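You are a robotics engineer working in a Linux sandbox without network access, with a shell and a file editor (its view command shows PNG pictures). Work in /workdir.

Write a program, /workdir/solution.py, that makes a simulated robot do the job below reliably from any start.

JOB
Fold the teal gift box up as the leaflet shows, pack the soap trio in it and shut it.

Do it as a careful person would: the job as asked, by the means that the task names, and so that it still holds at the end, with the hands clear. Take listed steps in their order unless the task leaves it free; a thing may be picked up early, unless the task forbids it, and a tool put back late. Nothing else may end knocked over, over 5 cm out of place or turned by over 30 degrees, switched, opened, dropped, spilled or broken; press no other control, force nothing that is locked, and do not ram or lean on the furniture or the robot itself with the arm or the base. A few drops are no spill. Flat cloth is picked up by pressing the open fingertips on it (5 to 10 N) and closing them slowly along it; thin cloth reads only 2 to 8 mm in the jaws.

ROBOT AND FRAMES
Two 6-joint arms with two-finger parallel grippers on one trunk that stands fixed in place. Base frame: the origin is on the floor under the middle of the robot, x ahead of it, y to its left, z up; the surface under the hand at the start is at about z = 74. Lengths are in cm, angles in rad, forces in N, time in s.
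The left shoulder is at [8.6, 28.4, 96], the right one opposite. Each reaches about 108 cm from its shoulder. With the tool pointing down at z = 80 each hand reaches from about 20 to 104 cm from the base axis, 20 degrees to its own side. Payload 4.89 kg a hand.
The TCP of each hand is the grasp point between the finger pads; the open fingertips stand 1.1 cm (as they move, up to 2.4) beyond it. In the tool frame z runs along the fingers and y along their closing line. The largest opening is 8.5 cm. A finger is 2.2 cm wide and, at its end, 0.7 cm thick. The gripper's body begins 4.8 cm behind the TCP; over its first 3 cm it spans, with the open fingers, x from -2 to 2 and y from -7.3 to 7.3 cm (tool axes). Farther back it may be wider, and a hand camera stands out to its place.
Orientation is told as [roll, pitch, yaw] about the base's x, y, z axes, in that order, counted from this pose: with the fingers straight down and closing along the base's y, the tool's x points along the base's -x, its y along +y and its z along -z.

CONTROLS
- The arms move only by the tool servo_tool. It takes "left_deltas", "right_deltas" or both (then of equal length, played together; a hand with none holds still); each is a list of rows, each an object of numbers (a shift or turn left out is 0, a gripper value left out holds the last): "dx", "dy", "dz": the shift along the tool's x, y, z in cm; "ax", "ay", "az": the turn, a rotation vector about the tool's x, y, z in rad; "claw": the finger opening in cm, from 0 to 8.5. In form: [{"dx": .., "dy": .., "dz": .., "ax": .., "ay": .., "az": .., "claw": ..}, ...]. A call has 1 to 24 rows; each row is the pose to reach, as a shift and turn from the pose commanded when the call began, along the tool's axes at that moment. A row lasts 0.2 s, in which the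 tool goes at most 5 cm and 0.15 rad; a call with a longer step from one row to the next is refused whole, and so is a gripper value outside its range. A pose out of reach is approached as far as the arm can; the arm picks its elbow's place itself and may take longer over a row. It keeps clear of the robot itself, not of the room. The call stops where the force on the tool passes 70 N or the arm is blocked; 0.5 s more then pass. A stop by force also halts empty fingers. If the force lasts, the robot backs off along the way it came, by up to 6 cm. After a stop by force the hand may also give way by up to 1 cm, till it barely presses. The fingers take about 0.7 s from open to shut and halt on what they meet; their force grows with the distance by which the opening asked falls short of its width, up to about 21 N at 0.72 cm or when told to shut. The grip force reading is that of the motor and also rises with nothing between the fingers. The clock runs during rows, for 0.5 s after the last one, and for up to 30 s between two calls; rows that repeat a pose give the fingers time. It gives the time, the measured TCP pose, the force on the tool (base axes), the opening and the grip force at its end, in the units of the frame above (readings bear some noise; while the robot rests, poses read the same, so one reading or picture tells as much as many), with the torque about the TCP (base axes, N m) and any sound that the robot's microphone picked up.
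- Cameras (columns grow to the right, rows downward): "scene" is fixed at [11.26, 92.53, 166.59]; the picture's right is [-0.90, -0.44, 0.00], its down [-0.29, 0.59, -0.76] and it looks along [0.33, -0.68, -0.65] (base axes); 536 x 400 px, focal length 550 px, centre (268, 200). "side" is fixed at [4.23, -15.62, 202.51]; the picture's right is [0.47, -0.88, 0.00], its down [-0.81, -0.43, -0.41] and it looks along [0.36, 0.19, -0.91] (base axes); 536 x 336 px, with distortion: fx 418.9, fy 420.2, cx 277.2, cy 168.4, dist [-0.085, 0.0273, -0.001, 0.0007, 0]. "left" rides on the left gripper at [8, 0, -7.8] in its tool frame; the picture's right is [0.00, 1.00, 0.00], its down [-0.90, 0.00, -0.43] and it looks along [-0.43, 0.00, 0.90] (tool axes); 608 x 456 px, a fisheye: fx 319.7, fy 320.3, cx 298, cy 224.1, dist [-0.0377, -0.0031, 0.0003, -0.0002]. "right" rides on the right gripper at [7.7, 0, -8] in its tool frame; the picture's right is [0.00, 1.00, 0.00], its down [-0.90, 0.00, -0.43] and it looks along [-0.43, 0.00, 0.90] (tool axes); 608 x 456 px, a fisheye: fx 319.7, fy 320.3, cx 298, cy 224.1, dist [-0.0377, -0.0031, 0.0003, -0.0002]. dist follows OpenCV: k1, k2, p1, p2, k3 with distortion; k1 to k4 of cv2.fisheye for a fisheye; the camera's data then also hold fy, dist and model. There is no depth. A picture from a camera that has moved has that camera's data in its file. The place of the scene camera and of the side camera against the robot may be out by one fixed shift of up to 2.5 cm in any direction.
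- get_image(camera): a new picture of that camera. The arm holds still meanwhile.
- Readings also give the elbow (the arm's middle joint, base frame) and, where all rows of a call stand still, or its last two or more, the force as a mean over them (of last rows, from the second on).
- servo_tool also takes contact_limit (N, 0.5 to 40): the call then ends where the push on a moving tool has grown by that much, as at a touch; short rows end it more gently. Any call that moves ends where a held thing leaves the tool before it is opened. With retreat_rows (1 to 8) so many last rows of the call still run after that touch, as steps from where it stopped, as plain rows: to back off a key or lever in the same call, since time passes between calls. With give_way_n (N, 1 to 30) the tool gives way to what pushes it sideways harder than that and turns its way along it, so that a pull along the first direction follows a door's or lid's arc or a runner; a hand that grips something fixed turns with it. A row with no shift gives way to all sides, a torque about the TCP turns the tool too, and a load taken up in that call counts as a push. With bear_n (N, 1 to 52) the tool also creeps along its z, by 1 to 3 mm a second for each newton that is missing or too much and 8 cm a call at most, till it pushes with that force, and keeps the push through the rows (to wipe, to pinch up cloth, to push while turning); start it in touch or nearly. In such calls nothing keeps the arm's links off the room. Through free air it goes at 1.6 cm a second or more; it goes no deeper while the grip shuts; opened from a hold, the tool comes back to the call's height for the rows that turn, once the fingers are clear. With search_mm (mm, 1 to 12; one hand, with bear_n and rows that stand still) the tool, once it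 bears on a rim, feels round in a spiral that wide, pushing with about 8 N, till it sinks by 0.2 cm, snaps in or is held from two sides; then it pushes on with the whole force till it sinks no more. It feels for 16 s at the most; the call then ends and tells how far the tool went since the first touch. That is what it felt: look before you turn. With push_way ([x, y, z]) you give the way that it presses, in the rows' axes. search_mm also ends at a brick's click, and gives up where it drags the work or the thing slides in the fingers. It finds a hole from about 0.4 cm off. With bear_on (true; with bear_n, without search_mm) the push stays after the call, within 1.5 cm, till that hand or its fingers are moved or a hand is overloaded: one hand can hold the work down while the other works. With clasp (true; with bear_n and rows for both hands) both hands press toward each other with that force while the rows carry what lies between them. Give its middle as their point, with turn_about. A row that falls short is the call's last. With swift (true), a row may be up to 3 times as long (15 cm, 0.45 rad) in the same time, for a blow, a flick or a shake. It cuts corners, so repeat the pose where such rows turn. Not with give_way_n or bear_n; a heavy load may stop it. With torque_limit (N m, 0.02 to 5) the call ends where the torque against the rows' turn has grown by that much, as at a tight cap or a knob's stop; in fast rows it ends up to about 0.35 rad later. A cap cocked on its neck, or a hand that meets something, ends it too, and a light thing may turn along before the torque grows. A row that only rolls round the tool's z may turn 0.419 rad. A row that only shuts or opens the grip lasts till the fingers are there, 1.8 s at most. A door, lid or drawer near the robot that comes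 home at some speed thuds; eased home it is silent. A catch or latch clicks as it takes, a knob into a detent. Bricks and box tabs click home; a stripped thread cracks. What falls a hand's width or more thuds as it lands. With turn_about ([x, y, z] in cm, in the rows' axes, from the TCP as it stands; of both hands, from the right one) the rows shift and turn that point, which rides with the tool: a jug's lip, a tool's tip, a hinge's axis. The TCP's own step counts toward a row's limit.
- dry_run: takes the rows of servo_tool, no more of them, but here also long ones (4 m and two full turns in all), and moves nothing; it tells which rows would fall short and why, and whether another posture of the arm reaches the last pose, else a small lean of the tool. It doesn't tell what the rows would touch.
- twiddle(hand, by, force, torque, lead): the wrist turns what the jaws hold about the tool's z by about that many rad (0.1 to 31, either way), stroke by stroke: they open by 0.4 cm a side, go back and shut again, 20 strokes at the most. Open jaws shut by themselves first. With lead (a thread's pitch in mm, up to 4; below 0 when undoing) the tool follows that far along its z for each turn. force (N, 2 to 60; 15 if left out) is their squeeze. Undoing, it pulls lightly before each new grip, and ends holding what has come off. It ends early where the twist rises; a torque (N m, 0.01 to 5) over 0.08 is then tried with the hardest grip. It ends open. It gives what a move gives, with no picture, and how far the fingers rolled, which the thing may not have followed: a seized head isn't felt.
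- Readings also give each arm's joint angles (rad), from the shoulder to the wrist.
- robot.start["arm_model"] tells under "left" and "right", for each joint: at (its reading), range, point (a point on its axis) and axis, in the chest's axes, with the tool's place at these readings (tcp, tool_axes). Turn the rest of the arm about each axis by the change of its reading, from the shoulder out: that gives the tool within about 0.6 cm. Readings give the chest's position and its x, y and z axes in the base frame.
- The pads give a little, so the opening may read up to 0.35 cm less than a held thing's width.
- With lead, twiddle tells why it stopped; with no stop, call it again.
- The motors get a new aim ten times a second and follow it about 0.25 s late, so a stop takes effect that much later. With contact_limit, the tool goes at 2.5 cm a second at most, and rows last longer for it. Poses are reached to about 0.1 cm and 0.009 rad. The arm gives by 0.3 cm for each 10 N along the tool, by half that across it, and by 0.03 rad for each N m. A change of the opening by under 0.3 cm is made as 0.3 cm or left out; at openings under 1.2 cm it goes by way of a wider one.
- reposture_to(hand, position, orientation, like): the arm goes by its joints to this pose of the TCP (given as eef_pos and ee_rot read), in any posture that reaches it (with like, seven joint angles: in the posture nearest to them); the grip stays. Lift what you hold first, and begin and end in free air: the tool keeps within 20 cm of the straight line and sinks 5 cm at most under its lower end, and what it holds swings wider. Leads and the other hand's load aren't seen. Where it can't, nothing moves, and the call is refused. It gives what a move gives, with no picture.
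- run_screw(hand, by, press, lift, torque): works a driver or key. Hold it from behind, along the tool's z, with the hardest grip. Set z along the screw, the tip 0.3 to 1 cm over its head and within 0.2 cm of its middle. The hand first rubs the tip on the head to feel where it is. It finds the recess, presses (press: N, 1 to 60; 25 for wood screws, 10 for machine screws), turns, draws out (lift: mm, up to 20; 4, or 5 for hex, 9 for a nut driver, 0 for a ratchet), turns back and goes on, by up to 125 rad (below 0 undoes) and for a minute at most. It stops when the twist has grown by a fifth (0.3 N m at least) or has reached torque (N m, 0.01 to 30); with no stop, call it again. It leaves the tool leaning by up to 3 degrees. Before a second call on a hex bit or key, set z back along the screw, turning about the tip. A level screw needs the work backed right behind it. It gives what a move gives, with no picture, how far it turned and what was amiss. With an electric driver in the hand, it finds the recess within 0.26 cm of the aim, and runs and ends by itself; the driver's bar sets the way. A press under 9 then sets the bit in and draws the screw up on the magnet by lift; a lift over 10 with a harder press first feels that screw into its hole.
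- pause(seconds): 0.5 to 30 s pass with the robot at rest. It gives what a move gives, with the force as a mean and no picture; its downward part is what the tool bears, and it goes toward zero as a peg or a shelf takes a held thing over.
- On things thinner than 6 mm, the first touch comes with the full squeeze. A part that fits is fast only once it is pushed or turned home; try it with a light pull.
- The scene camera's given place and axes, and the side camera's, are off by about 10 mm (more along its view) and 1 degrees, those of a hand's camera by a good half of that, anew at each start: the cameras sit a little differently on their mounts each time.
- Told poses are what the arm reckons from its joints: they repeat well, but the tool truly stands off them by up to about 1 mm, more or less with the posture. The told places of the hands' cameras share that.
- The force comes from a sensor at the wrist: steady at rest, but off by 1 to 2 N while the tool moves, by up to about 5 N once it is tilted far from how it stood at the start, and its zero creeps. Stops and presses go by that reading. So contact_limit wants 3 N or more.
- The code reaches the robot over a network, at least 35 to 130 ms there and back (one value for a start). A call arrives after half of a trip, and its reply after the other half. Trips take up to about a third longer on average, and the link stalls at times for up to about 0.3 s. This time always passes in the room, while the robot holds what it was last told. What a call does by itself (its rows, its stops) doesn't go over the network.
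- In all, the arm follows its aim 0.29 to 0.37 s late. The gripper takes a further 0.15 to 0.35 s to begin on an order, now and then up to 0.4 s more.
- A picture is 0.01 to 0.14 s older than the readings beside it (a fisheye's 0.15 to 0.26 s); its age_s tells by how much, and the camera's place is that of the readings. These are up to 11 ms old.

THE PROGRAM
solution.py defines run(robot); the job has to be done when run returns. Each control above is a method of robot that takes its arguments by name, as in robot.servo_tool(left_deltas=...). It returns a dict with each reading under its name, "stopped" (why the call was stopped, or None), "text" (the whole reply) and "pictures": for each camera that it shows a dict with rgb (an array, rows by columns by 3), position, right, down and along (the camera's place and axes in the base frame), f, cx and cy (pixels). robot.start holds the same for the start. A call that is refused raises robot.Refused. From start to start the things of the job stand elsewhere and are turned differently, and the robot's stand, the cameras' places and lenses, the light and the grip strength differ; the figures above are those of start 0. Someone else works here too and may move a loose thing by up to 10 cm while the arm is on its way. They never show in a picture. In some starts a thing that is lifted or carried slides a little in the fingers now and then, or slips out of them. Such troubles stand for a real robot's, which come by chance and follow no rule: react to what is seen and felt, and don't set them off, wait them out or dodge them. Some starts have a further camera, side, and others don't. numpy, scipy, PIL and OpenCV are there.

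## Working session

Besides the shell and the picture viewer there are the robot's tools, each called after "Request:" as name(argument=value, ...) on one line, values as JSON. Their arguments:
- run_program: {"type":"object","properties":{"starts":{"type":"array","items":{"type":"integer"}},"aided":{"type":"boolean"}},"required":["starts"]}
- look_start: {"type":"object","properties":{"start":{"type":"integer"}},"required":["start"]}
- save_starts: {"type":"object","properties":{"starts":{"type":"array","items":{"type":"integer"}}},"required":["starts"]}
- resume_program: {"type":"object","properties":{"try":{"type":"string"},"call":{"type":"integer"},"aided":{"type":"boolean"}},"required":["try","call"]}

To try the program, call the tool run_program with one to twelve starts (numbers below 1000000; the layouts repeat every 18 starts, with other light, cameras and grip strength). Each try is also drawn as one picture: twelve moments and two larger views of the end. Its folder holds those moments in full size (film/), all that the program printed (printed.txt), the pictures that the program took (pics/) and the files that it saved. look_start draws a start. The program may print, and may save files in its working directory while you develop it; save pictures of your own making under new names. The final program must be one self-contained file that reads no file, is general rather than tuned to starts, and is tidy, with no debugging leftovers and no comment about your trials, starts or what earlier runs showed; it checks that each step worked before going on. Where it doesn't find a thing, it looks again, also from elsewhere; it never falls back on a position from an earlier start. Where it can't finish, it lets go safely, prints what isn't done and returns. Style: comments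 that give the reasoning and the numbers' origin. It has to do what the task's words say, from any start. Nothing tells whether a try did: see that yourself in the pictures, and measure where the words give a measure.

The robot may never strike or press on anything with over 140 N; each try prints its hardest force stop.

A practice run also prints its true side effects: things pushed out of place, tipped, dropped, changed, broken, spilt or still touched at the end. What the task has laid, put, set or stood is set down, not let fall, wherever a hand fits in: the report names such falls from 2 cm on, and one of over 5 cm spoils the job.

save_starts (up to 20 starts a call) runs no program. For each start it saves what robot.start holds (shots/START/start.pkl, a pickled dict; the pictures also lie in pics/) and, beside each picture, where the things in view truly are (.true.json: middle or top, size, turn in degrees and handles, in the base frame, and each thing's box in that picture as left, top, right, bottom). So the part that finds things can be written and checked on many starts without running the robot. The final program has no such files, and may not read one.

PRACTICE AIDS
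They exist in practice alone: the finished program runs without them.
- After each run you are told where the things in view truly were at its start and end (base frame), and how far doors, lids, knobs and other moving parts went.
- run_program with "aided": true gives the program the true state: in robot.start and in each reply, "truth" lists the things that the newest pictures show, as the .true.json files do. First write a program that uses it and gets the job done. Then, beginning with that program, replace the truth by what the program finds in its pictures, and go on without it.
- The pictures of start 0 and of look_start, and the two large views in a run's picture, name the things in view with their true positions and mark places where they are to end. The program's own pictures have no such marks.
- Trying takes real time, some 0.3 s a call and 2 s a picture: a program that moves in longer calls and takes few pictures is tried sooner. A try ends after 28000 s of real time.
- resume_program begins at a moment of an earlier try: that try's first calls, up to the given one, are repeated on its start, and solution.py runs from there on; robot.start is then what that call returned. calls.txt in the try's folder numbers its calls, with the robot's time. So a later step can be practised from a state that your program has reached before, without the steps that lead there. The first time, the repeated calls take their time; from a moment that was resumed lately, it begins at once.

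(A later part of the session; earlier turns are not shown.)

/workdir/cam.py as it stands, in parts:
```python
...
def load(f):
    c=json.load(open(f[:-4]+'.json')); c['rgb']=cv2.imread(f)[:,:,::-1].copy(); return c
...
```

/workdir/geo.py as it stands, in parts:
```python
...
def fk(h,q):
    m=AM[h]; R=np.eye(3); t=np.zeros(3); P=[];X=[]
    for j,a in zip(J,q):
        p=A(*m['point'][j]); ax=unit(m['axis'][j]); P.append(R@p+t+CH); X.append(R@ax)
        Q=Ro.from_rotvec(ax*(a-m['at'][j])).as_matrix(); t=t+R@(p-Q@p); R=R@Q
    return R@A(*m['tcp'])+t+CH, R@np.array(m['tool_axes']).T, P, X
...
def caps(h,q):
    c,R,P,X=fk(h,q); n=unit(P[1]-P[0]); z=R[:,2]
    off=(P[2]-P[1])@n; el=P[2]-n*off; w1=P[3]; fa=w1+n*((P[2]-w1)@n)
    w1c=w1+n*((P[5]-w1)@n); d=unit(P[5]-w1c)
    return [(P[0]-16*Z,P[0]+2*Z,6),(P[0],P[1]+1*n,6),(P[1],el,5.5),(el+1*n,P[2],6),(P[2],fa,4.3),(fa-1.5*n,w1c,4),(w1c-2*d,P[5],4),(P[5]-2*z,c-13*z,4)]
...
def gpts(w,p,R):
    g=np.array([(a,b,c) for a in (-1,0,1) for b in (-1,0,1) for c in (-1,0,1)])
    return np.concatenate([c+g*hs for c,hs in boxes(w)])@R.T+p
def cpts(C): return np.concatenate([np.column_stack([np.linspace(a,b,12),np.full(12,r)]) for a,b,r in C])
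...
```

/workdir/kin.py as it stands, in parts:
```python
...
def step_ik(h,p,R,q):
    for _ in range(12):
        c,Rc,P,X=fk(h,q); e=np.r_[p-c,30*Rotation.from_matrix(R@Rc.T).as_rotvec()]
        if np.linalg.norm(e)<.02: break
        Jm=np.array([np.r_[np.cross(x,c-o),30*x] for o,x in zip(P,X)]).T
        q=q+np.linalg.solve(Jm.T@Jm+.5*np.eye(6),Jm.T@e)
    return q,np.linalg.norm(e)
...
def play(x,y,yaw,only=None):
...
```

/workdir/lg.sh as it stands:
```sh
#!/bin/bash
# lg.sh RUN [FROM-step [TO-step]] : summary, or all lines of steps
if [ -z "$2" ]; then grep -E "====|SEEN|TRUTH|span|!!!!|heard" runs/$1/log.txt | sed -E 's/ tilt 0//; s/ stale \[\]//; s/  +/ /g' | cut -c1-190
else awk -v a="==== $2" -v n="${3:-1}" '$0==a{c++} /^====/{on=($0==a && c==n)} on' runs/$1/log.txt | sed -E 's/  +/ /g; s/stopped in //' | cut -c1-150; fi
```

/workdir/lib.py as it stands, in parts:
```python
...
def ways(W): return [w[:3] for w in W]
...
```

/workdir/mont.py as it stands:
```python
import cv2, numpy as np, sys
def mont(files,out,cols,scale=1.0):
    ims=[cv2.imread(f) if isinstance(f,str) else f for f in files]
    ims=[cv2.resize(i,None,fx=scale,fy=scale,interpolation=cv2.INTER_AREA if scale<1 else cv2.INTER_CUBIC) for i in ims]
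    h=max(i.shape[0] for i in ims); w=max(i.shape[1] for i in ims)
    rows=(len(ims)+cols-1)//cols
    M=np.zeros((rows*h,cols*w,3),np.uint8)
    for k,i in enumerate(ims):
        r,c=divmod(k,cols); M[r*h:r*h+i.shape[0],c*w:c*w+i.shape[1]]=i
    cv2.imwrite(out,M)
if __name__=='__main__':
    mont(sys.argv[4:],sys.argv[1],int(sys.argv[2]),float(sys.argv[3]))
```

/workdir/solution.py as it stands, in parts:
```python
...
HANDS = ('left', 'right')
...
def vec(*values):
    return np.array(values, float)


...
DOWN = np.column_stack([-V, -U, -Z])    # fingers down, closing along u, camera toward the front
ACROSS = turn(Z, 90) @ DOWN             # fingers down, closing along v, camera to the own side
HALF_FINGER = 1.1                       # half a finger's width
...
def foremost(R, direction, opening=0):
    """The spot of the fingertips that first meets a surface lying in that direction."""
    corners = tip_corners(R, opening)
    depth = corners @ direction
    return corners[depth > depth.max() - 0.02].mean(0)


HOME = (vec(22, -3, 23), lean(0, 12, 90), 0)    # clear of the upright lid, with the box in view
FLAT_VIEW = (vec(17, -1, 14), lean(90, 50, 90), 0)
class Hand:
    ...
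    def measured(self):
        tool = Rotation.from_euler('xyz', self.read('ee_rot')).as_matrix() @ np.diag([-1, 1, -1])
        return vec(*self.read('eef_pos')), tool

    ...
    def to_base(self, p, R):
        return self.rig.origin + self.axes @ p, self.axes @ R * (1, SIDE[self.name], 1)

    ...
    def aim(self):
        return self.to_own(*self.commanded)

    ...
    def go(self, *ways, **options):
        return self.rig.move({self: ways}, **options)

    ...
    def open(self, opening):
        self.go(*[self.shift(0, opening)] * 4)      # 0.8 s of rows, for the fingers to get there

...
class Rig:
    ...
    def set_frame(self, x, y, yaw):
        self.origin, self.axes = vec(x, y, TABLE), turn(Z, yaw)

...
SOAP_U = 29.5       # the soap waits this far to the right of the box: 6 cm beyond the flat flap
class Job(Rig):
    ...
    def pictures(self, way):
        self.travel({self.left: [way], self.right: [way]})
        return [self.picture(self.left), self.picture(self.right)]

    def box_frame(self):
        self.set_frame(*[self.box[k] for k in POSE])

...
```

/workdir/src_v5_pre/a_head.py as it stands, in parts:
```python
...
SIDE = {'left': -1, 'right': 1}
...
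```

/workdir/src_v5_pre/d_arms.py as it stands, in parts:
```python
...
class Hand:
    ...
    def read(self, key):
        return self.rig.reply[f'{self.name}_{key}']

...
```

```bash
cd /workdir; ./lg.sh 076_start315 "right side wall" 1 | cut -c1-220; ./lg.sh 076_start315 "right side wall" 2 | cut -c1-220; grep -n "^span" runs/076_start315/log.txt | cut -c1-60; grep "SEEN" runs/076_start315/log.txt | cut -c1-150
```

```text
==== right side wall
 [212] pin:638 l p=[ 3. -0.72 9.97] F=[ 0.3 -0.3 0.6] w=0.0 
 [213] pin:639 l p=[ 3.07 -0.78 3.5 ] F=[-0.4 0.5 0.3] w=0.0 
 [214] pin:643 l p=[ 3.06 -0.79 2.95] F=[ 0.1 -0.6 -0.3] w=0.0 
 [215] pin:644 l p=[ 3.07 -0.78 2.8 ] F=[ 1.4 -3.6 30.2] w=0.0 
[217] confirm (34.14 1.05 -95.3) fro truth (34.14 1.02 -95.3) fro
 [218] crease_side_flap:879 <l [ 3.05 -0.79 2.8 ] [ 1. -4. 30.]> r p=[24.03 -0.01 13.99] F=[0.3 1.2 0.9] w=0.0 
 [219] scoop:702 <l [ 3.05 -0.79 2.8 ] [ 1. -4. 30.]> r p=[22.33 -0.36 8.39] F=[ 0.2 -0.4 -0.2] w=0.0 
 [220] scoop:704 <l [ 3.05 -0.79 2.8 ] [ 1. -4. 30.]> r p=[22.31 -0.32 2.88] F=[ 0.1 -0.2 0.2] w=0.0 
 [221] scoop:708 <l [ 3.05 -0.79 2.8 ] [ 1. -3. 30.]> r p=[22.31 -0.33 2.37] F=[-0.4 0.2 -0.2] w=0.0 row 8 (right hand): the force on the tool changed
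 [222] scoop:712 <l [ 3.05 -0.78 2.8 ] [ 1. -3. 29.]> r p=[21.59 -0.17 2.36] F=[ 0.7 -2.2 6.9] w=0.0 
 [223] scoop:719 <l [ 3.05 -0.78 2.8 ] [ 1. -3. 30.]> r p=[21.52 -0.2 2.37] F=[11. -0.2 3.6] w=0.0 
 [224] scoop:719 <l [ 3.05 -0.78 2.8 ] [ 1. -4. 30.]> r p=[21.52 -0.2 2.37] F=[13.2 0.4 3.9] w=0.0 
 [225] scoop:719 <l [ 3.05 -0.78 2.8 ] [ 2. -3. 30.]> r p=[21.51 -0.19 2.37] F=[15.6 -0.7 4.8] w=0.0 
 [226] scoop:722 <l [ 3.19 -0.81 2.82] [ 5. -4. 30.]> r p=[19.71 -0.23 6.32] F=[11.6 -1.8 8.7] w=0.0 
 [227] crease_side_flap:900 <l [ 3.33 -0.8 2.82] [ 4. -4. 30.]> r p=[ 8.61 -1.45 10.49] F=[ 1. -0.7 1.8] w=0.0 
 [228] crease_side_flap:902 <l [ 3.32 -0.8 2.82] [ 5. -4. 31.]> r p=[13.82 -1.13 14.21] F=[-0.4 -0. -0.2] w=7.04 
 [229] crease_side_flap:906 <l [ 3.32 -0.8 2.82] [ 4. -4. 30.]> r p=[14.51 -1.19 2.66] F=[ 2.1 -0.5 3.5] w=2.29 
 [230] crease_side_flap:908 <l [ 3.32 -0.8 2.82] [ 4. -4. 30.]> r p=[14.09 -1.16 2.6 ] F=[7.1 0.8 3.9] w=2.33 
 [231] crease_side_flap:908 <l [ 3.32 -0.8 2.82] [ 4. -4. 30.]> r p=[13.77 -1.17 2.73] F=[ 6.1 -0.2 5.6] w=2.48 
 [232] crease_side_flap:908 <l [ 3.32 -0.8 2.82] [ 5. -4. 31.]> r p=[13.34 -1.15 2.79] F=[12.4 1.2 5.7] w=2.64 
 [233] crease_side_flap:908 <l [ 3.31 -0.8 2.82] [ 6. -3. 30.]> r p=[14.03 -1.17 3.02] F=[24.4 0.5 17.6] w=0.28 
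 [234] crease_side_flap:908 <l [ 3.32 -0.8 2.82] [ 5. -3. 30.]> r p=[13.91 -1.17 3.08] F=[18.8 -1.2 15.6] w=0.28 
 [235] crease_side_flap:918 <l [ 3.32 -0.79 2.82] [ 5. -4. 30.]> r p=[13.39 -1.15 2.98] F=[15.5 2.7 6.5] w=0.28 
 [237] crease_side_flap:920 <l [ 3.33 -0.79 2.82] [ 5. -4. 30.]> r p=[13.17 -1.15 5.44] F=[-1.9 0.8 -1.6] w=0.28 
 [238] crease_side_flap:921 <l [ 3.32 -0.79 2.82] [ 5. -4. 30.]> r p=[13.32 -1.19 5.54] F=[0.2 0.3 0.1] w=4.0 
 [239] crease_side_flap:922 <l [ 3.32 -0.79 2.82] [ 6. -3. 30.]> r p=[13.99 -1.21 12.78] F=[ 0.8 0.4 -0.7] w=4.0 
 [240] close_side_wall:927 <l [ 3.32 -0.79 2.82] [ 4. -3. 29.]> r p=[21.46 -1.18 9.05] F=[-0.9 -0.8 0.8] w=4.99 
!!!! Setback('the right arm fell short of its pose')
 [241] withdraw:663 <l [ 3.32 -0.79 2.82] [ 3. -2. 30.]> r p=[21.46 -1.19 9.06] F=[-1.3 -0.9 0.6] w=7.01 
 [242] withdraw:665 <l [ 3.32 -0.79 2.82] [ 3. -2. 30.]> r p=[24.23 -1.23 24.01] F=[-1.2 -0.7 -0.4] w=7.01 
 [243] withdraw:663 l p=[ 3.37 -0.83 2.86] F=[-2.1 1.5 7.2] w=0.0 
 [244] withdraw:665 l p=[ 5.84 -1.76 23.79] F=[ 0.2 -0.3 -1.5] w=0.0 
 [245] pictures:1089 l p=[21.93 -3.03 22.95] F=[-0.6 -0. 1.3] w=0.0 r p=[22. -2.9 23.02] F=[0.9 0.3 0.7] w=0.0 
[249] t=485 SEEN (34.07 1.31 -95.5) front=90 back=84 Lfe=88 Lbe=91 Rfe=91 Rbe=90 Ro=20 Rt=51 Ri=22 agree 0.91 soap [ 36.67 -29.54 180.72 0.97]
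 TRUTH (34.00 1.30 -95.5) front=90 back=92 Lfe=87 Lbe=88 Rfe=89 Rbe=89 Rw=3 Ro=20 Rt=66 Ri=5 tilt 0 soap ([36.7, -29.5, 75.4], -180.0) stale ['back', 
==== right side wall
 [250] pin:638 l p=[ 3.16 -0.78 9.82] F=[ 0.7 -0.2 0. ] w=0.0 
 [251] pin:639 l p=[ 2.93 -0.72 3.43] F=[-0.2 -0.2 -0.4] w=0.0 
 [252] pin:643 l p=[ 3.11 -0.77 2.9 ] F=[-0.2 0.5 1.3] w=0.0 
 [253] pin:644 l p=[ 3.12 -0.76 2.8 ] F=[ 1. -1.9 28.7] w=0.0 
[255] confirm (34.06 1.29 -95.5) fro truth (34.04 1.32 -95.3) fro
 [256] close_side_wall:927 <l [ 3.14 -0.75 2.79] [ 2. -3. 31.]> r p=[21.42 -1.23 9.17] F=[-0.7 -0.7 0.3] w=5.05 
!!!! Setback('the right arm fell short of its pose')
 [257] withdraw:663 <l [ 3.14 -0.75 2.79] [ 2. -2. 31.]> r p=[21.42 -1.27 9.18] F=[-0.3 -0.8 0.2] w=7.04 
 [258] withdraw:665 <l [ 3.14 -0.75 2.79] [ 1. -2. 31.]> r p=[24.16 -1.31 24.04] F=[-0.4 -0.1 -0.6] w=7.04 
 [259] withdraw:663 l p=[ 3.26 -0.87 2.84] F=[-1.6 1.4 6.6] w=0.0 
 [260] withdraw:665 l p=[ 5.71 -1.92 23.81] F=[ 0.1 0.8 -0.4] w=0.0 
 [261] pictures:1089 l p=[21.98 -2.98 23.04] F=[-0.2 -0.4 0.8] w=0.0 r p=[21.97 -2.95 22.95] F=[0.5 0.4 0.5] w=0.0 
[265] t=510 SEEN (33.95 1.56 -95.5) front=90 back=84 Lfe=88 Lbe=91 Rfe=91 Rbe=89 Ro=20 Rt=55 Ri=17 agree 0.93 soap [ 36.67 -29.55 -179.22 0.97]
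 TRUTH (33.90 1.57 -95.6) front=90 back=83 Lfe=87 Lbe=88 Rfe=89 Rbe=89 Rw=3 Ro=19 Rt=66 Ri=5 tilt 0 soap ([36.7, -29.5, 75.4], -180.0) stale ['back', 
4:span [17.5 64.5] mounts {'left': array([ 0.05,  0.18, -0.9
37:span [17.5 65. ] mounts {'left': array([-0.11,  0.27, -0.
[10] t=9 SEEN  (36.12 22.15 -64.4)  agree 0.98 soap [ 40.94 -13.12  68.97   0.97]
[29] t=38 SEEN  (36.02 22.05 -64.4)  agree 0.91 soap [ 36.08 -29.17 179.88   0.97]
[39] t=60 SEEN  (33.91 0.66 -93.7)  agree 0.98 soap [ 36.15 -29.3  179.9    0.97]
[59] t=78 SEEN  (34.19 0.42 -93.2)  agree 0.98 soap [ 36.68 -29.59 179.97   0.97]
[83] t=132 SEEN  (33.81 0.64 -93.1) front=90 Lfe=-24 Rfe=-24 agree 0.96 soap [ 36.67 -29.58 180.89   0.96]
[107] t=177 SEEN  (34.54 0.74 -92.8) front=90 tuck=62 Lfe=-25 Rfe=-24 agree 0.97 soap [  36.67  -29.56 -180.      0.97]
[145] t=262 SEEN  (34.77 0.82 -92.8) front=90 back=90 Lfe=-24 Lbe=-30 Rfe=-24 Rbe=-30 agree 0.95 soap [ 36.73 -29.6  179.73   0.97]
[167] t=311 SEEN  (34.88 0.89 -92.4) front=85 back=84 Lfe=-25 Lbe=-31 Rfe=91 Rbe=90 agree 0.91 soap [  36.7   -29.57 -180.06    0.96]
[189] t=363 SEEN  (34.85 0.77 -93.0) front=86 back=81 Lfe=89 Lbe=91 Rfe=91 Rbe=90 agree 0.89 soap [  36.69  -29.58 -179.87    0.97]
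[211] t=416 SEEN  (34.14 1.03 -95.3) front=92 back=95 lid=-2 Lfe=89 Lbe=91 Rfe=91 Rbe=90 agree 0.91 soap [ 36.64 -29.63   0.39   0.96]
[249] t=485 SEEN  (34.07 1.31 -95.5) front=90 back=84 Lfe=88 Lbe=91 Rfe=91 Rbe=90 Ro=20 Rt=51 Ri=22 agree 0.91 soap [ 36.67 -29.54 180.72   0.97]
[265] t=510 SEEN  (33.95 1.56 -95.5) front=90 back=84 Lfe=88 Lbe=91 Rfe=91 Rbe=89 Ro=20 Rt=55 Ri=17 agree 0.93 soap [  36.67  -29.55 -179.22    0.97]
[281] t=535 SEEN  (33.88 1.76 -95.5) front=91 back=84 Lfe=90 Lbe=90 Rfe=90 Rbe=89 Ro=19 Rt=58 Ri=15 agree 0.92 soap [ 36.71 -29.59 179.8    0.97]
[297] t=561 SEEN  (33.82 1.96 -95.5) front=90 back=84 Lfe=88 Lbe=89 Rfe=91 Rbe=90 Ro=19 Rt=58 Ri=14 agree 0.93 soap [ 36.71 -29.56 179.86   0.97]
[313] t=586 SEEN  (33.74 2.16 -95.5) front=91 back=84 Lfe=90 Lbe=90 Rfe=90 Rbe=89 Ro=20 Rt=56 Ri=16 agree 0.93 soap [ 36.69 -29.56 180.41   0.97]
[329] t=610 SEEN  (33.67 2.44 -95.5) front=91 back=84 Lfe=88 Lbe=89 Rfe=90 Rbe=90 Ro=19 Rt=57 Ri=16 agree 0.92 soap [  36.68  -29.53 -179.38    0.96]
```

```bash
cd /workdir; cat kin.py; sed -n 920,950p solution.py
```

```text
# kinematic replay of the steps: how near the arms come to the side wall, the table, the reach limit
import geo,sys,types
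from geo import ik,fk,caps,cpts,AM,gpts
exec(''.join(open(f).read() for f in sorted(__import__('glob').glob('/workdir/src/[a-f]_*.py'))))
import pickle
np.set_printoptions(suppress=True,precision=1,linewidth=200)
START=pickle.load(open('/workdir/shots/0/start.pkl','rb'))
JJ=[0,1,3,4,5,6]
def step_ik(h,p,R,q):
    for _ in range(12):
        c,Rc,P,X=fk(h,q); e=np.r_[p-c,30*Rotation.from_matrix(R@Rc.T).as_rotvec()]
        if np.linalg.norm(e)<.02: break
        Jm=np.array([np.r_[np.cross(x,c-o),30*x] for o,x in zip(P,X)]).T
        q=q+np.linalg.solve(Jm.T@Jm+.5*np.eye(6),Jm.T@e)
    return q,np.linalg.norm(e)
class Fake(Job):
    def __init__(s):
        super().__init__(types.SimpleNamespace(start=dict(START)))
        s.q={h:np.array([AM[h]['at'][j] for j in JJ]) for h in HANDS}; s.rec={}
    def wait(s,t): pass
    def confirm(s,h): s.box_frame()
    def picture(s,h): return None
    def move(s,ways,step=3,swing=.14,**o):
        f=sys._getframe(1)
        while f.f_code.co_name in ('move','go','travel','open','bear','call','go_gently'): f=f.f_back
        for hand in ways:
            for p,R,w in hand.rows(ways[hand],max(step,2),swing):
                P,Rb=hand.to_base(p,R); h=hand.name
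                s.q[h],e=step_ik(h,P,Rb,s.q[h]); S=cpts(caps(h,s.q[h])[2:]); G=gpts(0,P,Rb)
                y=max((SIDE[h]*-S[:,1]+S[:,3]).max(),(SIDE[h]*-G[:,1]).max())
                r=s.rec.setdefault((s.tag,h),[0,'',0,9])
                if y>r[0]: r[:2]=y,f.f_code.co_name
                r[2]=max(r[2],e); r[3]=min(r[3],abs(np.sin(s.q[h][4])))
            hand.commanded=P,Rb
            s.reply={**s.reply,f'{h}_eef_pos':P,f'{h}_ee_rot':Rotation.from_matrix(Rb@np.diag([-1,1,-1])).as_euler('xyz')}
        return o.get('contact_limit')==3
def scoop(hand,edge,inward,force,length,R):
    p=vec(*edge,0)-0.8*inward-(foremost(R,-Z)+HALF_FINGER*inward); hand.go((p+6*Z,R),(p,R)); return vec(*edge,0)
def play(x,y,yaw,only=None):
    j=Fake(); j.box.update(x=x,y=y,yaw=yaw)
    def do(tag,f,*a,**b):
        j.box.update(b); j.tag=tag; j.box_frame()
        if only and not any(o in tag for o in only): return
        f(*a); j.tag='look'; j.set_frame(x,y,np.clip(yaw,-100,-80)); j.pictures(HOME)
    do('home',j.pictures,HOME)
    do('front',j.front_wall); do('tuckh',j.tuck_handle); do('back',j.back_wall)
    do('rears',j.ears,'right'); do('lears',j.ears,'left'); do('square',j.square_walls)
    do('rside',j.side_wall,'right'); j.locked.add('right'); do('lside',j.side_wall,'left'); j.locked.add('left')
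    do('open',j.lid_back); do('soap',lambda:j.right.go(((SOAP_U,3,15),ACROSS),((SOAP_U,3,4),DOWN),((20,-.5,4),ACROSS),((0,0,11),ACROSS)))
    do('tuck',j.tuck,lid=-21); do('rwing',j.wing,'right',lid=-5); do('lwing',j.wing,'left',lid=-11); do('shut',j.shut); do('flat',j.pictures,FLAT_VIEW)
    return j.rec
if __name__=='__main__':
    for P in eval(sys.argv[1]):
        rec=play(*P,only=sys.argv[2:])
        print(P,' '.join(f"{t}{'' if h=='right' else '(L)'}:{r[0]:.0f}"+(f'@{r[1]}' if r[0]>55 else '')+(f' UNREACH{r[2]:.1f}' if r[2]>.3 else '')+(f' sing{r[3]:.2f}' if r[3]<.35 else '') for (t,h),r in rec.items() if h=='right' or r[2]>.3 or r[3]<.35))
    hand.go(lifted(15), lifted(30), step=1)
    hand.open(4)
    hand.travel(hand.shift(-3 * hand.aim[1][:, 2]), jaws(14, 10.5, 4))


def close_side_wall(hand):
    """Stands a creased side flap up, rolls it over the ears and presses its two tabs home."""
    hand.travel(jaws(21, 10, 5, -20), outer_tip(22, 3, 5, -35))
    # The leaning open jaws form a V: one finger stands the wall up, the other turns the inner
    # wall down, and then they close on both.
    hand.go(*[outer_tip(u, z, 5, -35) for u, z in ((16, 3.2), (13, 3.5), (11, 3.7), (9.5, 3.8))],
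            step=0.8)
    go_gently(hand, [outer_tip(9.5, *way) for way in (
        (3.8, 4.7, -17), (3.6, 4.4), (2, 3.6), (1.6, 2.7), (1.6, 1.7), (1.6, 0.95, 0, 0))],
        0.8, 'the inner wall')
    # On their way the tabs scrape over the floor and have to lift the inner wall, which the pad
    # holds down. If the jaws stall there, they let it rise and shut again.
    for _ in range(3):
        if hand.read('width') < 1.2:
            break
        hand.go(*[outer_tip(9.5, 1.6, hand.read('width') + 0.4)] * 3,
                *[outer_tip(9.5, 1.9, 0.95, 0, 0)] * 4)
    # Going down 1.1 cm (about 30 N), the pads hold the tabs over their slots and drag them in.
    hand.go(hand.shift(-1.1 * Z), step=0.2)
    hand.go((hand.position, hand.aim[1]))
    hand.open(3)
    hand.travel(hand.shift(6 * Z))
    # The wall's top is pressed too, and ever harder as long as a tab's click is missing.
    for v, force in ((-1.2, 22), (2, 28), (-3, 28), (0, 35)):
        hand.travel(jaws(8.8, 7.5, 0, v=v))
        hand.go(jaws(8.8, 5.8, 0, v=v), step=0.8)
```

```bash
cd /workdir; for d in runs/0[5-7]*_start*; do n=${d##*start}; s=$(grep "^span" $d/log.txt 2>/dev/null | tail -1 | cut -d']' -f1); [ -n "$s" ] && echo "$((n%18)) $s"; done | sort -n | uniq | awk '{a[$1]=a[$1]" |"$2" "$3" "$4} END{for(k in a) print k, a[k]}' | sort -n | sed 's/span//g' | cut -c1-150; cat t5.py | head -30; sed -n 1,60p geo.py
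```

```text
0  | [22. 68.5 | [23. 68.5
1  | (np.float64(23.0), np.float64(72.5)) | [22.5 72.5
2  | [17.5 69.
3  | [17.5 66.5
4  | [27.5 77.
5  | [17.5 67.5
6  | [ 57.5
7  | [16. 66.5 | [17.5 66.5
8  | [47.5 96.5 | [48. 96.5
9  | [17.5 65. | [18. 65.
10  | [17.5 67.
11  | [17.5 66.5
12  | [27.5 77.5
13  | [27.5 75.5
14  | [23. 70.5
15  | [27.5 77.5 | [28. 77.5
16  | [27.5 72.5
17  | [22.5 72.
# soap estimates against truth
from vt import *
import vt,sys
R=collections.defaultdict(list)
for d in sorted(glob.glob('runs/062_*')):
    S=[json.loads(l) for l in open(d+'/snap.jsonl')]
    fs=sorted((f for f in glob.glob(d+'/pics/*.png') if not os.path.basename(f).startswith('000')),key=lambda f:int(os.path.basename(f).split('_')[0]))
    step=''
    for s in S:
        m={h:np.array(x) for h,x in s['mounts'].items()}; t=s['tsoap']
        if s['tag'].startswith('begin'): step=s['tag'][6:]
        if s['tag'] in('begin set soap aside','begin pack soap') and t: L=[('close',fs[s['npic']])]
        elif s['tag']=='look' and step=='pack soap': L=[('inbox',f) for f in fs[s['npic']-2:s['npic']]]+[('inboxclose',fs[s['npic']-3])]
        elif s['tag']=='look' and step in('calibrate','open lid'): L=[('home',fs[s['npic']-1])]
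        else: continue
        for k,f in L:
            v=V_(f,m)
            for th in eval(sys.argv[1]):
                r=find_soap(v)
                R[k,th].append([r[0]-t['centre'][0],r[1]-t['centre'][1],wrap(r[2]-t['yaw'],180),r[3]] if r else [9,9,99,0])
for k in sorted(R):
    a=np.array(R[k]); print(k,len(a),'mean',a.mean(0),'maxabs',abs(a[:,:3]).max(0),'min ov %.2f'%a[:,3].min())
# offline clearance model: arms as capsules, gripper as boxes, blank as point cloud
import pickle, numpy as np, cv2
from lib import *
AM=pickle.load(open('/workdir/shots/0/start.pkl','rb'))['arm_model']
CH=A(0,0,96); J=[0,1,3,4,5,6]
def fk(h,q):
    m=AM[h]; R=np.eye(3); t=np.zeros(3); P=[];X=[]
    for j,a in zip(J,q):
        p=A(*m['point'][j]); ax=unit(m['axis'][j]); P.append(R@p+t+CH); X.append(R@ax)
        Q=Ro.from_rotvec(ax*(a-m['at'][j])).as_matrix(); t=t+R@(p-Q@p); R=R@Q
    return R@A(*m['tcp'])+t+CH, R@np.array(m['tool_axes']).T, P, X
def ik(h,p,R,q=None):
    q=np.array([AM[h]['at'][j] for j in J]) if q is None else q.copy()
    p0,Ra,_,_=fk(h,q); dv=Ro.from_matrix(R@Ra.T).as_rotvec()
    for f in list(np.linspace(0.05,1,20))+[1]*8:
        pt=p0+(p-p0)*f; Rt=Ro.from_rotvec(dv*f).as_matrix()@Ra
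        c,Rc,P,X=fk(h,q); e=np.r_[pt-c,30*Ro.from_matrix(Rt@Rc.T).as_rotvec()]
        Jm=np.array([np.r_[np.cross(x,c-o),30*x] for o,x in zip(P,X)]).T
        q+=np.linalg.solve(Jm.T@Jm+.01*np.eye(6),Jm.T@e)
    lim=min(min(a-AM[h]['range'][j][0],AM[h]['range'][j][1]-a) for j,a in zip(J,q))
    return q,np.linalg.norm(e),lim
def caps(h,q):
    c,R,P,X=fk(h,q); n=unit(P[1]-P[0]); z=R[:,2]
    off=(P[2]-P[1])@n; el=P[2]-n*off; w1=P[3]; fa=w1+n*((P[2]-w1)@n)
    w1c=w1+n*((P[5]-w1)@n); d=unit(P[5]-w1c)
    return [(P[0]-16*Z,P[0]+2*Z,6),(P[0],P[1]+1*n,6),(P[1],el,5.5),(el+1*n,P[2],6),(P[2],fa,4.3),(fa-1.5*n,w1c,4),(w1c-2*d,P[5],4),(P[5]-2*z,c-13*z,4)]
def boxes(w):
    t=tipz(w); B=[]; ym=6.5+1.3*w/8.5
    for s in (-1,1):
        f=lambda x,y0,y1,z0,z1:B.append((A(0,s*(y0+y1)/2,(z0+z1)/2),A(x,(y1-y0)/2,(z1-z0)/2)))
        f(1.1,w/2,w/2+.8,t-.5,t); f(1.1,w/2,w/2+1.3,t-4.2,t-.5)
        for k in range(5):
            z1=t-4.2-k*(t+3.3)/5; z0=z1-(t+3.3)/5
            f(1.5 if k<3 else 2,w/2*(1-k/5),w/2+2.7+(ym-w/2-2.7)*(k+.7)/5,z0,z1)
        f(2,0,ym,-9.3,-7.5)
    B+=[(A(0,0,-7),A(2,3,2.2)),(A(0,0,-11.7),A(3.6,3.6,2.5)),(A(8.4,0,-10.2),A(1.9,2.1,2.25)),(A(5,0,-12.5),A(2,1.5,1)),(A(-4.5,0,-10),A(1.5,2.5,2.2))]
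    return B
def sdf(w,p,R,P,skip=0):
    Q=(P-p)@R; d=np.full(len(P),99.)
    for i,(c,hs) in enumerate(boxes(w)):
        if skip and i<16 and i%8<2: continue
        q=np.abs(Q-c)-hs; d=np.minimum(d,np.linalg.norm(np.maximum(q,0),axis=1)+np.minimum(q.max(1),0))
    return d
def gpts(w,p,R):
    g=np.array([(a,b,c) for a in (-1,0,1) for b in (-1,0,1) for c in (-1,0,1)])
    return np.concatenate([c+g*hs for c,hs in boxes(w)])@R.T+p
def cpts(C): return np.concatenate([np.column_stack([np.linspace(a,b,12),np.full(12,r)]) for a,b,r in C])
def mir(P,s): return [(s*u,v) for u,v in P]
def panels(a):
    g=lambda k:a.get(k,0); out={}
    def child(T,pt,ax,deg):
        R,t=T; p=A(pt[0],pt[1],.14); Q=rv(ax,deg); return R@Q, t+R@(p-Q@p)
    def put(k,T,poly): out[k]=np.array([(u,v,.14) for u,v in poly])@T[0].T+T[1]
    I=(np.eye(3),np.zeros(3)); put('floor',I,[(-9.32,-5.63),(9.32,-5.63),(9.32,5.65),(-9.32,5.65)])
    for k,sv in (('F',-1),('B',1)):
        T=child(I,(0,5.64*sv),U*sv,g(k)); put(k,T,[(-8.99,5.64*sv),(8.99,5.64*sv),(8.99,10.94*sv),(-8.99,10.94*sv)])
        for n,s in (('L',-1),('R',1)):
            E=child(T,(8.99*s,0),-V*s,g(n+k+'e')); put(n+k+'e',E,[(s*u,sv*v) for u,v in ((8.99,5.85),(13.97,5.85),(13.97,9.05),(11.8,10.45),(8.99,10.65))])
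    L=child(T,(0,10.95),U,g('lid')); put('lid',L,[(-8.19,10.95),(8.19,10.95),(8.19,21.92),(-8.19,21.92)])
    put('tuck',child(L,(0,21.92),U,g('tuck')),[(-7.9,21.92),(7.9,21.92),(7.9,25),(6.4,26.55),(-6.4,26.55),(-7.9,25)])
```

```bash
cd /workdir; cat > dry_tail.py <<'E'
import sys
def log(*a):
    with open('log.txt','a') as f: print(*a,file=f)
class Fake(Job):
    def __init__(s,robot):
        super().__init__(robot); s.poses=[]; s.real={h:s.hands[h].measured() for h in HANDS}
    def wait(s,t): pass
    def confirm(s,h): s.box_frame()
    def picture(s,h): return None
    def move(s,ways,step=3,swing=.14,**o):
        f=sys._getframe(1)
        while f.f_code.co_name in ('move','go','travel','open','bear','call','go_gently'): f=f.f_back
        rows={h:h.rows(ways[h],12,0.6) for h in ways}
        for k in range(max(map(len,rows.values()))):
            moved=False
            for hand in ways:
                p,R,w=rows[hand][min(k,len(rows[hand])-1)]; P,Rb=hand.to_base(p,R); h=hand.name
                moved|=np.linalg.norm(P-hand.commanded[0])>0.01 or abs(Rb-hand.commanded[1]).max()>0.01
                hand.commanded=P,Rb
                s.reply={**s.reply,f'{h}_eef_pos':P,f'{h}_ee_rot':Rotation.from_matrix(Rb@np.diag([-1,1,-1])).as_euler('xyz')}
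            now={h:s.hands[h].commanded for h in HANDS}
            if s.poses and all(np.linalg.norm(now[h][0]-s.poses[-1][0][h][0])<1.5 and abs(now[h][1]-s.poses[-1][0][h][1]).max()<0.08 for h in HANDS): continue
            s.poses.append((now,f'{f.f_code.co_name}:{f.f_lineno}',{h.name:h.aim[0].round(1).tolist() for h in ways}))
        return o.get('contact_limit')==3
    def flush(s,tag):
        P,s.poses=s.poses,[]
        for i in range(0,len(P),14):
            part=P[i:i+14]; a={}
            for h in HANDS:
                p0,R0=s.real[h]
                a[h+'_deltas']=[dict(zip(('dx','dy','dz','ax','ay','az'),map(float,[*(q[0][h][0]-p0)@R0,*Rotation.from_matrix(R0.T@q[0][h][1]).as_rotvec()]))) for q in part]
            try: t=s.robot.dry_run(**a)['text']
            except s.robot.Refused as e: t='REFUSED '+str(e)
            log('##',tag,i,[(k+1,q[1],q[2]) for k,q in enumerate(part)]); log(t)
def scoop(hand,edge,inward,force,length,R):
    p=vec(*edge,0)-0.8*inward-(foremost(R,-Z)+HALF_FINGER*inward); hand.go((p+6*Z,R),(p,R)); return vec(*edge,0)
def run(robot):
    for x,y,yaw in PLACES:
        j=Fake(robot); j.box.update(x=x,y=y,yaw=yaw)
        def do(tag,f,*a,**b):
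            j.box.update(b); j.box_frame()
            if ONLY and not any(o in tag for o in ONLY): return
            j.set_frame(x,y,np.clip(yaw,-100,-80)); j.pictures(HOME); j.poses=j.poses[-1:]; j.box_frame()
            f(*a); j.set_frame(x,y,np.clip(yaw,-100,-80)); j.pictures(HOME); j.flush(f'{x},{y},{yaw} {tag}')
        do('front',j.front_wall); do('tuckh',j.tuck_handle); do('back',j.back_wall)
        do('rears',j.ears,'right'); do('lears',j.ears,'left'); do('square',j.square_walls)
        do('rside',j.side_wall,'right'); j.locked.add('right'); do('lside',j.side_wall,'left'); j.locked.add('left')
        do('open',j.lid_back); do('soap',lambda:j.right.go(((SOAP_U,3,15),ACROSS),((SOAP_U,3,4),DOWN),((20,-.5,4),ACROSS),((0,0,11),ACROSS)))
        do('tuck',j.tuck,lid=-21); do('rwing',j.wing,'right',lid=-5); do('lwing',j.wing,'left',lid=-11); do('shut',j.shut); do('flat',j.pictures,FLAT_VIEW)
E
cat > mkdry.sh <<'E'
#!/bin/bash
cd /workdir; (cat src/[a-f]_*.py; echo "PLACES=$1"; echo "ONLY=${2:-[]}"; cat dry_tail.py) > solution.py
E
chmod +x mkdry.sh; ./mkdry.sh "[(34,1,-95.5)]"
```

```text
(no output)
```

Request:
run_program(starts=[315], aided=true)

```text
start 315: the program ran to its end; ended at 2 s after 42 calls; force stops 0; side effects: none; picture: runs/077_start315/film.png
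truly, at the start (base frame, cm): teal gift box middle [36.3, 22.0, 74.1], turned -64.0 degrees; soap trio middle [41.3, -13.3, 75.4], turned -110.0 degrees; teal gift box inside top [36.7, 22.1, 74.3], turned -64.0 degrees; teal gift box right inner wall middle [44.2, 5.9, 74.1], turned to 0.0 degrees (shut 90.0, open 0.0); teal gift box left lid wing middle [46.8, 38.3, 74.1], turned to 0.0 degrees (shut 90.0, open 0.0); teal gift box right wall top middle [42.9, 8.5, 74.1], turned to 0.0 degrees (shut 90.0, open 0.0); leaflet middle [75.9, 16.1, 87.3], turned -97.0 degrees; teal gift box right back ear middle [48.7, 15.2, 74.1], turned to 0.0 degrees (shut 90.0, open 0.0); teal gift box tuck flap middle [58.1, 32.6, 74.1], turned to -0.0 degrees (shut 90.0, open 0.0); teal gift box right outer wall middle [41.6, 11.2, 74.1], turned to -0.0 degrees (shut 90.0, open 0.0); teal gift box right lid wing middle [55.6, 20.1, 74.1], turned to 0.0 degrees (shut 90.0, open 0.0); teal gift box lid middle [51.1, 29.2, 74.1], turned to -0.0 degrees (shut 90.0, open 0.0); teal gift box left back ear middle [38.6, 35.8, 74.1], turned to 0.0 degrees (shut 90.0, open 0.0); teal gift box right front ear middle [34.0, 8.1, 74.1], turned to -0.0 degrees (shut 90.0, open 0.0); teal gift box back wall middle [43.8, 25.6, 74.1], turned to -0.0 degrees (shut 90.0, open 0.0); teal gift box left inner wall middle [28.5, 38.1, 74.1], turned to 0.0 degrees (shut 90.0, open 0.0)
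truly, at the end (base frame, cm): teal gift box middle [36.3, 22.0, 74.1], turned -64.0 degrees; soap trio middle [41.3, -13.3, 75.4], turned -110.0 degrees; teal gift box inside top [36.7, 22.1, 74.3], turned -64.0 degrees; teal gift box right inner wall middle [44.2, 5.9, 74.1], turned to 0.0 degrees (shut 90.0, open 0.0); teal gift box left lid wing middle [46.8, 38.3, 74.1], turned to 0.0 degrees (shut 90.0, open 0.0); teal gift box right wall top middle [42.9, 8.5, 74.1], turned to 0.0 degrees (shut 90.0, open 0.0); leaflet middle [75.9, 16.1, 87.3], turned -97.0 degrees; teal gift box right back ear middle [48.7, 15.2, 74.1], turned to 0.0 degrees (shut 90.0, open 0.0); teal gift box tuck flap middle [58.1, 32.6, 74.1], turned to -0.0 degrees (shut 90.0, open 0.0); teal gift box right outer wall middle [41.6, 11.2, 74.1], turned to -0.0 degrees (shut 90.0, open 0.0); teal gift box right lid wing middle [55.6, 20.1, 74.1], turned to 0.0 degrees (shut 90.0, open 0.0); teal gift box lid middle [51.1, 29.2, 74.1], turned to -0.0 degrees (shut 90.0, open 0.0); teal gift box left back ear middle [38.6, 35.8, 74.1], turned to 0.0 degrees (shut 90.0, open 0.0); teal gift box right front ear middle [34.0, 8.1, 74.1], turned to -0.0 degrees (shut 90.0, open 0.0); teal gift box back wall middle [43.8, 25.6, 74.1], turned to -0.0 degrees (shut 90.0, open 0.0); teal gift box left inner wall middle [28.5, 38.1, 74.1], turned to 0.0 degrees (shut 90.0, open 0.0)
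truly, parts that move: teal gift box right inner wall turns from 90 (shut) to 0 (open) degrees: 0 at the start, 0 to 0 on the way, 0 at the end; teal gift box left lid wing turns from 90 (shut) to 0 (open) degrees: 0 at the start, 0 to 0 on the way, 0 at the end; teal gift box right wall top turns from 90 (shut) to 0 (open) degrees: 0 at the start, 0 to 0 on the way, 0 at the end; teal gift box right back ear turns from 90 (shut) to 0 (open) degrees: 0 at the start, 0 to 0 on the way, 0 at the end; teal gift box tuck flap turns from 90 (shut) to 0 (open) degrees: -0 at the start, -0 to -0 on the way, -0 at the end; teal gift box right outer wall turns from 90 (shut) to 0 (open) degrees: -0 at the start, -0 to -0 on the way, -0 at the end; teal gift box right lid wing turns from 90 (shut) to 0 (open) degrees: 0 at the start, 0 to 0 on the way, 0 at the end; teal gift box lid turns from 90 (shut) to 0 (open) degrees: -0 at the start, -0 to -0 on the way, -0 at the end
```

```bash
cd /workdir; grep -v "^##" runs/077_start315/log.txt | cut -c1-420 | sort | uniq -c | sort -rn | head -20
```

```text
     39 every row is in reach
      1 right hand would fall short: row 4, 5 (row 4: the arm would meet the robot's body; short by 3.6 cm and 0.576 rad; another posture of the arm reaches the last pose)
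      1 right hand would fall short: row 2, 3 (row 2: the arm would meet the robot's body; short by 3.2 cm and 0.14 rad; another posture of the arm reaches the last pose)
      1 left hand would fall short: row 7 (row 7: the arm would meet the robot's body; short by 1.0 cm and 0.0 rad; another posture of the arm reaches the last pose)
```

```bash
cd /workdir; cat > dr.py <<'E'
import sys,re,ast
L=open(f'/workdir/runs/{sys.argv[1]}/log.txt').read().split('## ')[1:]
for b in L:
    head,t=b.split('\n',1)
    if 'every row is in reach' in t and 'short' not in t: continue
    tag=head[:head.index('[')]; rows=ast.literal_eval(head[head.index('['):])
    for m in re.finditer(r'(\w+) hand would fall short: row ([\d, ]+) \(row \d+: ([^;]*); short by ([\d.]+) cm and ([\d.]+)',t):
        ks=[int(k) for k in m[2].split(',')]
        print(tag,m[1],m[3][-18:],m[4],m[5],' '.join(f"{rows[k-1][1]}{rows[k-1][2].get(m[1],'')}" for k in ks[:3]),f'+{len(ks)-3}' if len(ks)>3 else '')
    if 'REFUSED' in t: print(tag,t[:150])
E
python3 dr.py 077_start315
```

```text
34,1,-95.5 lears 14  left t the robot's body 1.0 0.0 bend_ear:858[18.5, -3.4, 11.9] 
34,1,-95.5 rside 28  right t the robot's body 3.2 0.14 close_side_wall:927[21.2, -1.2, 6.2] close_side_wall:930[15.2, -1.2, 6.4] 
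34,1,-95.5 flat 0  right t the robot's body 3.6 0.576 pictures:1089[17.0, -1.0, 14.0] pictures:1089[18.7, -1.7, 17.0] 
```

```bash
cd /workdir; python3 - <<'E'
import json,glob
for n in range(18):
    T={}
    for f in glob.glob(f'shots/{n}/**/*.true.json',recursive=True):
        d=json.load(open(f)); d=d['things'] if isinstance(d,dict) else d
        for t in d: T[t['name']]=t
    l=T.get('leaflet')
    if l: print(n,{k:v for k,v in l.items() if k not in('box','name')})
    if n==0: print([k for k in T if 'teal' not in k])
E
python3 mont.py v/a.png 3 0.9 runs/075_start315/pics/000_scene.png runs/075_start315/pics/000_side.png runs/075_start315/pics/009_left.png
```

```text
0 {'centre': [76.9, 11.1, 87.3], 'size': [42.0, 19.3, 26.5], 'yaw': -79.0, 'tilt': 0, 'foot_top_z': [74.0, 100.5]}
['soap trio', 'leaflet']
1 {'centre': [81.5, 4.7, 87.3], 'size': [42.0, 19.3, 26.5], 'yaw': -91.0, 'tilt': 0, 'foot_top_z': [74.0, 100.5]}
2 {'centre': [78.1, 14.4, 87.3], 'size': [42.0, 19.3, 26.5], 'yaw': -90.0, 'tilt': 0, 'foot_top_z': [74.0, 100.5]}
3 {'centre': [74.5, 20.4, 87.3], 'size': [42.0, 19.3, 26.5], 'yaw': -86.0, 'tilt': 0, 'foot_top_z': [74.0, 100.5]}
4 {'centre': [86.0, 3.6, 87.3], 'size': [42.0, 19.3, 26.5], 'yaw': -92.0, 'tilt': 0, 'foot_top_z': [74.0, 100.5]}
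5 {'centre': [76.7, 8.9, 87.3], 'size': [42.0, 19.3, 26.5], 'yaw': -91.0, 'tilt': 0, 'foot_top_z': [74.0, 100.5]}
7 {'centre': [74.7, 9.3, 87.3], 'size': [42.0, 19.3, 26.5], 'yaw': -87.0, 'tilt': 0, 'foot_top_z': [74.0, 100.5]}
9 {'centre': [75.9, 16.0, 87.3], 'size': [42.0, 19.3, 26.5], 'yaw': -97.0, 'tilt': 0, 'foot_top_z': [74.0, 100.5]}
10 {'centre': [76.7, 13.0, 87.3], 'size': [42.0, 19.3, 26.5], 'yaw': -92.0, 'tilt': 0, 'foot_top_z': [74.0, 100.5]}
11 {'centre': [72.3, 18.8, 87.3], 'size': [42.0, 19.3, 26.5], 'yaw': -79.0, 'tilt': 0, 'foot_top_z': [74.0, 100.5]}
12 {'centre': [85.1, 19.0, 87.3], 'size': [42.0, 19.3, 26.5], 'yaw': -83.0, 'tilt': 0, 'foot_top_z': [74.0, 100.5]}
14 {'centre': [79.9, 13.9, 87.3], 'size': [42.0, 19.3, 26.5], 'yaw': -90.0, 'tilt': 0, 'foot_top_z': [74.0, 100.5]}
15 {'centre': [86.7, 16.2, 87.3], 'size': [42.0, 19.3, 26.5], 'yaw': -91.0, 'tilt': 0, 'foot_top_z': [74.0, 100.5]}
16 {'centre': [81.4, 3.4, 87.3], 'size': [42.0, 19.3, 26.5], 'yaw': -89.0, 'tilt': 0, 'foot_top_z': [74.0, 100.5]}
```

View /workdir/v/a.png

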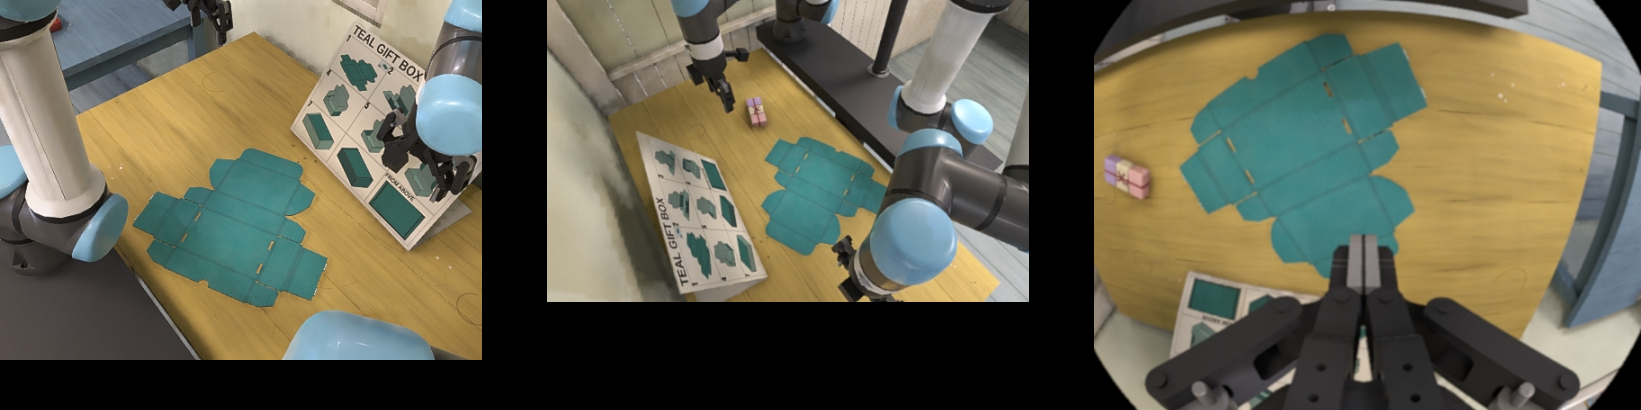

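```bash
cd /workdir; cat > kin2.py <<'E'
import kin,sys
from kin import *
R_={}
old=Fake.move
def move(s,ways,step=3,swing=.14,**o):
    f=sys._getframe(1)
    while f.f_code.co_name in ('move','go','travel','open','bear','call','go_gently'): f=f.f_back
    for hand in ways:
        for p,R,w in hand.rows(ways[hand],max(step,2),swing):
            P,Rb=hand.to_base(p,R); h=hand.name
            s.q[h],e=step_ik(h,P,Rb,s.q[h]); S=cpts(caps(h,s.q[h])[2:]); G=gpts(8.5 if w is None else w,P,Rb)
            A_=np.vstack([S,np.c_[G,np.zeros(len(G))]]); z=A_[:,2]-74; v=A_[:,0]-s.box['x']
            face=np.where(z-A_[:,3]<27,v-0.5*np.minimum(z,26.5)+1.12*A_[:,3],-9)
            r=R_.setdefault(s.tag,[0,'',0,0,99])
            k=face.argmax()
            if face[k]>r[0]: r[:3]=face[k],f.f_code.co_name,A_[k,1]
            r[3]=max(r[3],(v+A_[:,3]).max())
            w5=fk(h,s.q[h])[2][5]; r[4]=min(r[4],math.dist(w5[:2],(6,-42*SIDE[h])))
        hand.commanded=P,Rb
        s.reply={**s.reply,f'{h}_eef_pos':P,f'{h}_ee_rot':Rotation.from_matrix(Rb@np.diag([-1,1,-1])).as_euler('xyz')}
    return o.get('contact_limit')==3
Fake.move=move
for P in eval(sys.argv[1]):
    R_.clear(); play(*P); print(P)
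    for t,r in R_.items(): print(f'   {t:7} needs {r[0]:.1f} ({r[1]} y={r[2]:.0f})  rearmost {r[3]:.1f}  wrist-foot {r[4]:.1f}')
E
python3 kin2.py "[(34,1,-95.5),(40,0,-90)]"
```

```text
(34, 1, -95.5)
   home    needs 2.9 (pictures y=33)  rearmost 30.6  wrist-foot 29.2
   look    needs 12.3 (pictures y=9)  rearmost 23.1  wrist-foot 27.2
   front   needs 9.5 (pin y=4)  rearmost 13.5  wrist-foot 28.2
   tuckh   needs 29.3 (scoop y=-2)  rearmost 34.3  wrist-foot 32.7
   back    needs 26.6 (raise_back_wall y=-1)  rearmost 30.2  wrist-foot 32.1
   rears   needs 16.4 (bend_ear y=-30)  rearmost 22.7  wrist-foot 29.2
   lears   needs 22.0 (bend_ear y=30)  rearmost 28.2  wrist-foot 28.9
   square  needs 19.2 (press_back_wall y=-14)  rearmost 23.4  wrist-foot 28.2
   rside   needs 3.8 (unpin y=7)  rearmost 7.3  wrist-foot 27.7
   lside   needs 6.6 (scoop y=24)  rearmost 10.0  wrist-foot 31.6
   open    needs 6.6 (open_lid y=-5)  rearmost 18.9  wrist-foot 29.2
   soap    needs 2.0 (<lambda> y=-23)  rearmost 8.2  wrist-foot 29.4
   tuck    needs 9.2 (bend_tuck y=-1)  rearmost 20.9  wrist-foot 29.2
   rwing   needs 6.9 (bend_wing y=-22)  rearmost 15.1  wrist-foot 29.2
   lwing   needs 12.3 (bend_wing y=21)  rearmost 21.5  wrist-foot 31.1
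   shut    needs 10.5 (shut_lid y=-8)  rearmost 20.7  wrist-foot 30.9
   flat    needs 0.0 ( y=0)  rearmost 7.9  wrist-foot 27.2
(40, 0, -90)
   home    needs 0.0 ( y=0)  rearmost 24.6  wrist-foot 35.4
   look    needs 13.1 (pictures y=-16)  rearmost 24.4  wrist-foot 32.7
   front   needs 9.3 (pin y=2)  rearmost 13.0  wrist-foot 32.0
   tuckh   needs 29.4 (scoop y=-4)  rearmost 34.5  wrist-foot 37.2
   back    needs 26.7 (raise_back_wall y=1)  rearmost 30.1  wrist-foot 36.0
   rears   needs 19.3 (bend_ear y=-29)  rearmost 25.3  wrist-foot 33.2
   lears   needs 19.3 (bend_ear y=29)  rearmost 25.3  wrist-foot 33.1
   square  needs 20.5 (press_back_wall y=-13)  rearmost 24.8  wrist-foot 32.0
   rside   needs 4.4 (scoop y=-21)  rearmost 8.0  wrist-foot 35.1
   lside   needs 4.4 (scoop y=21)  rearmost 8.0  wrist-foot 35.1
   open    needs 7.1 (open_lid y=-6)  rearmost 19.2  wrist-foot 35.4
   soap    needs 4.4 (<lambda> y=-26)  rearmost 11.1  wrist-foot 35.8
   tuck    needs 9.3 (bend_tuck y=0)  rearmost 21.0  wrist-foot 35.4
   rwing   needs 9.0 (bend_wing y=-21)  rearmost 17.0  wrist-foot 35.4
   lwing   needs 10.3 (bend_wing y=21)  rearmost 19.6  wrist-foot 35.4
   shut    needs 11.2 (shut_lid y=-7)  rearmost 22.2  wrist-foot 37.0
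   flat    needs 0.0 ( y=0)  rearmost 5.5  wrist-foot 33.7
```

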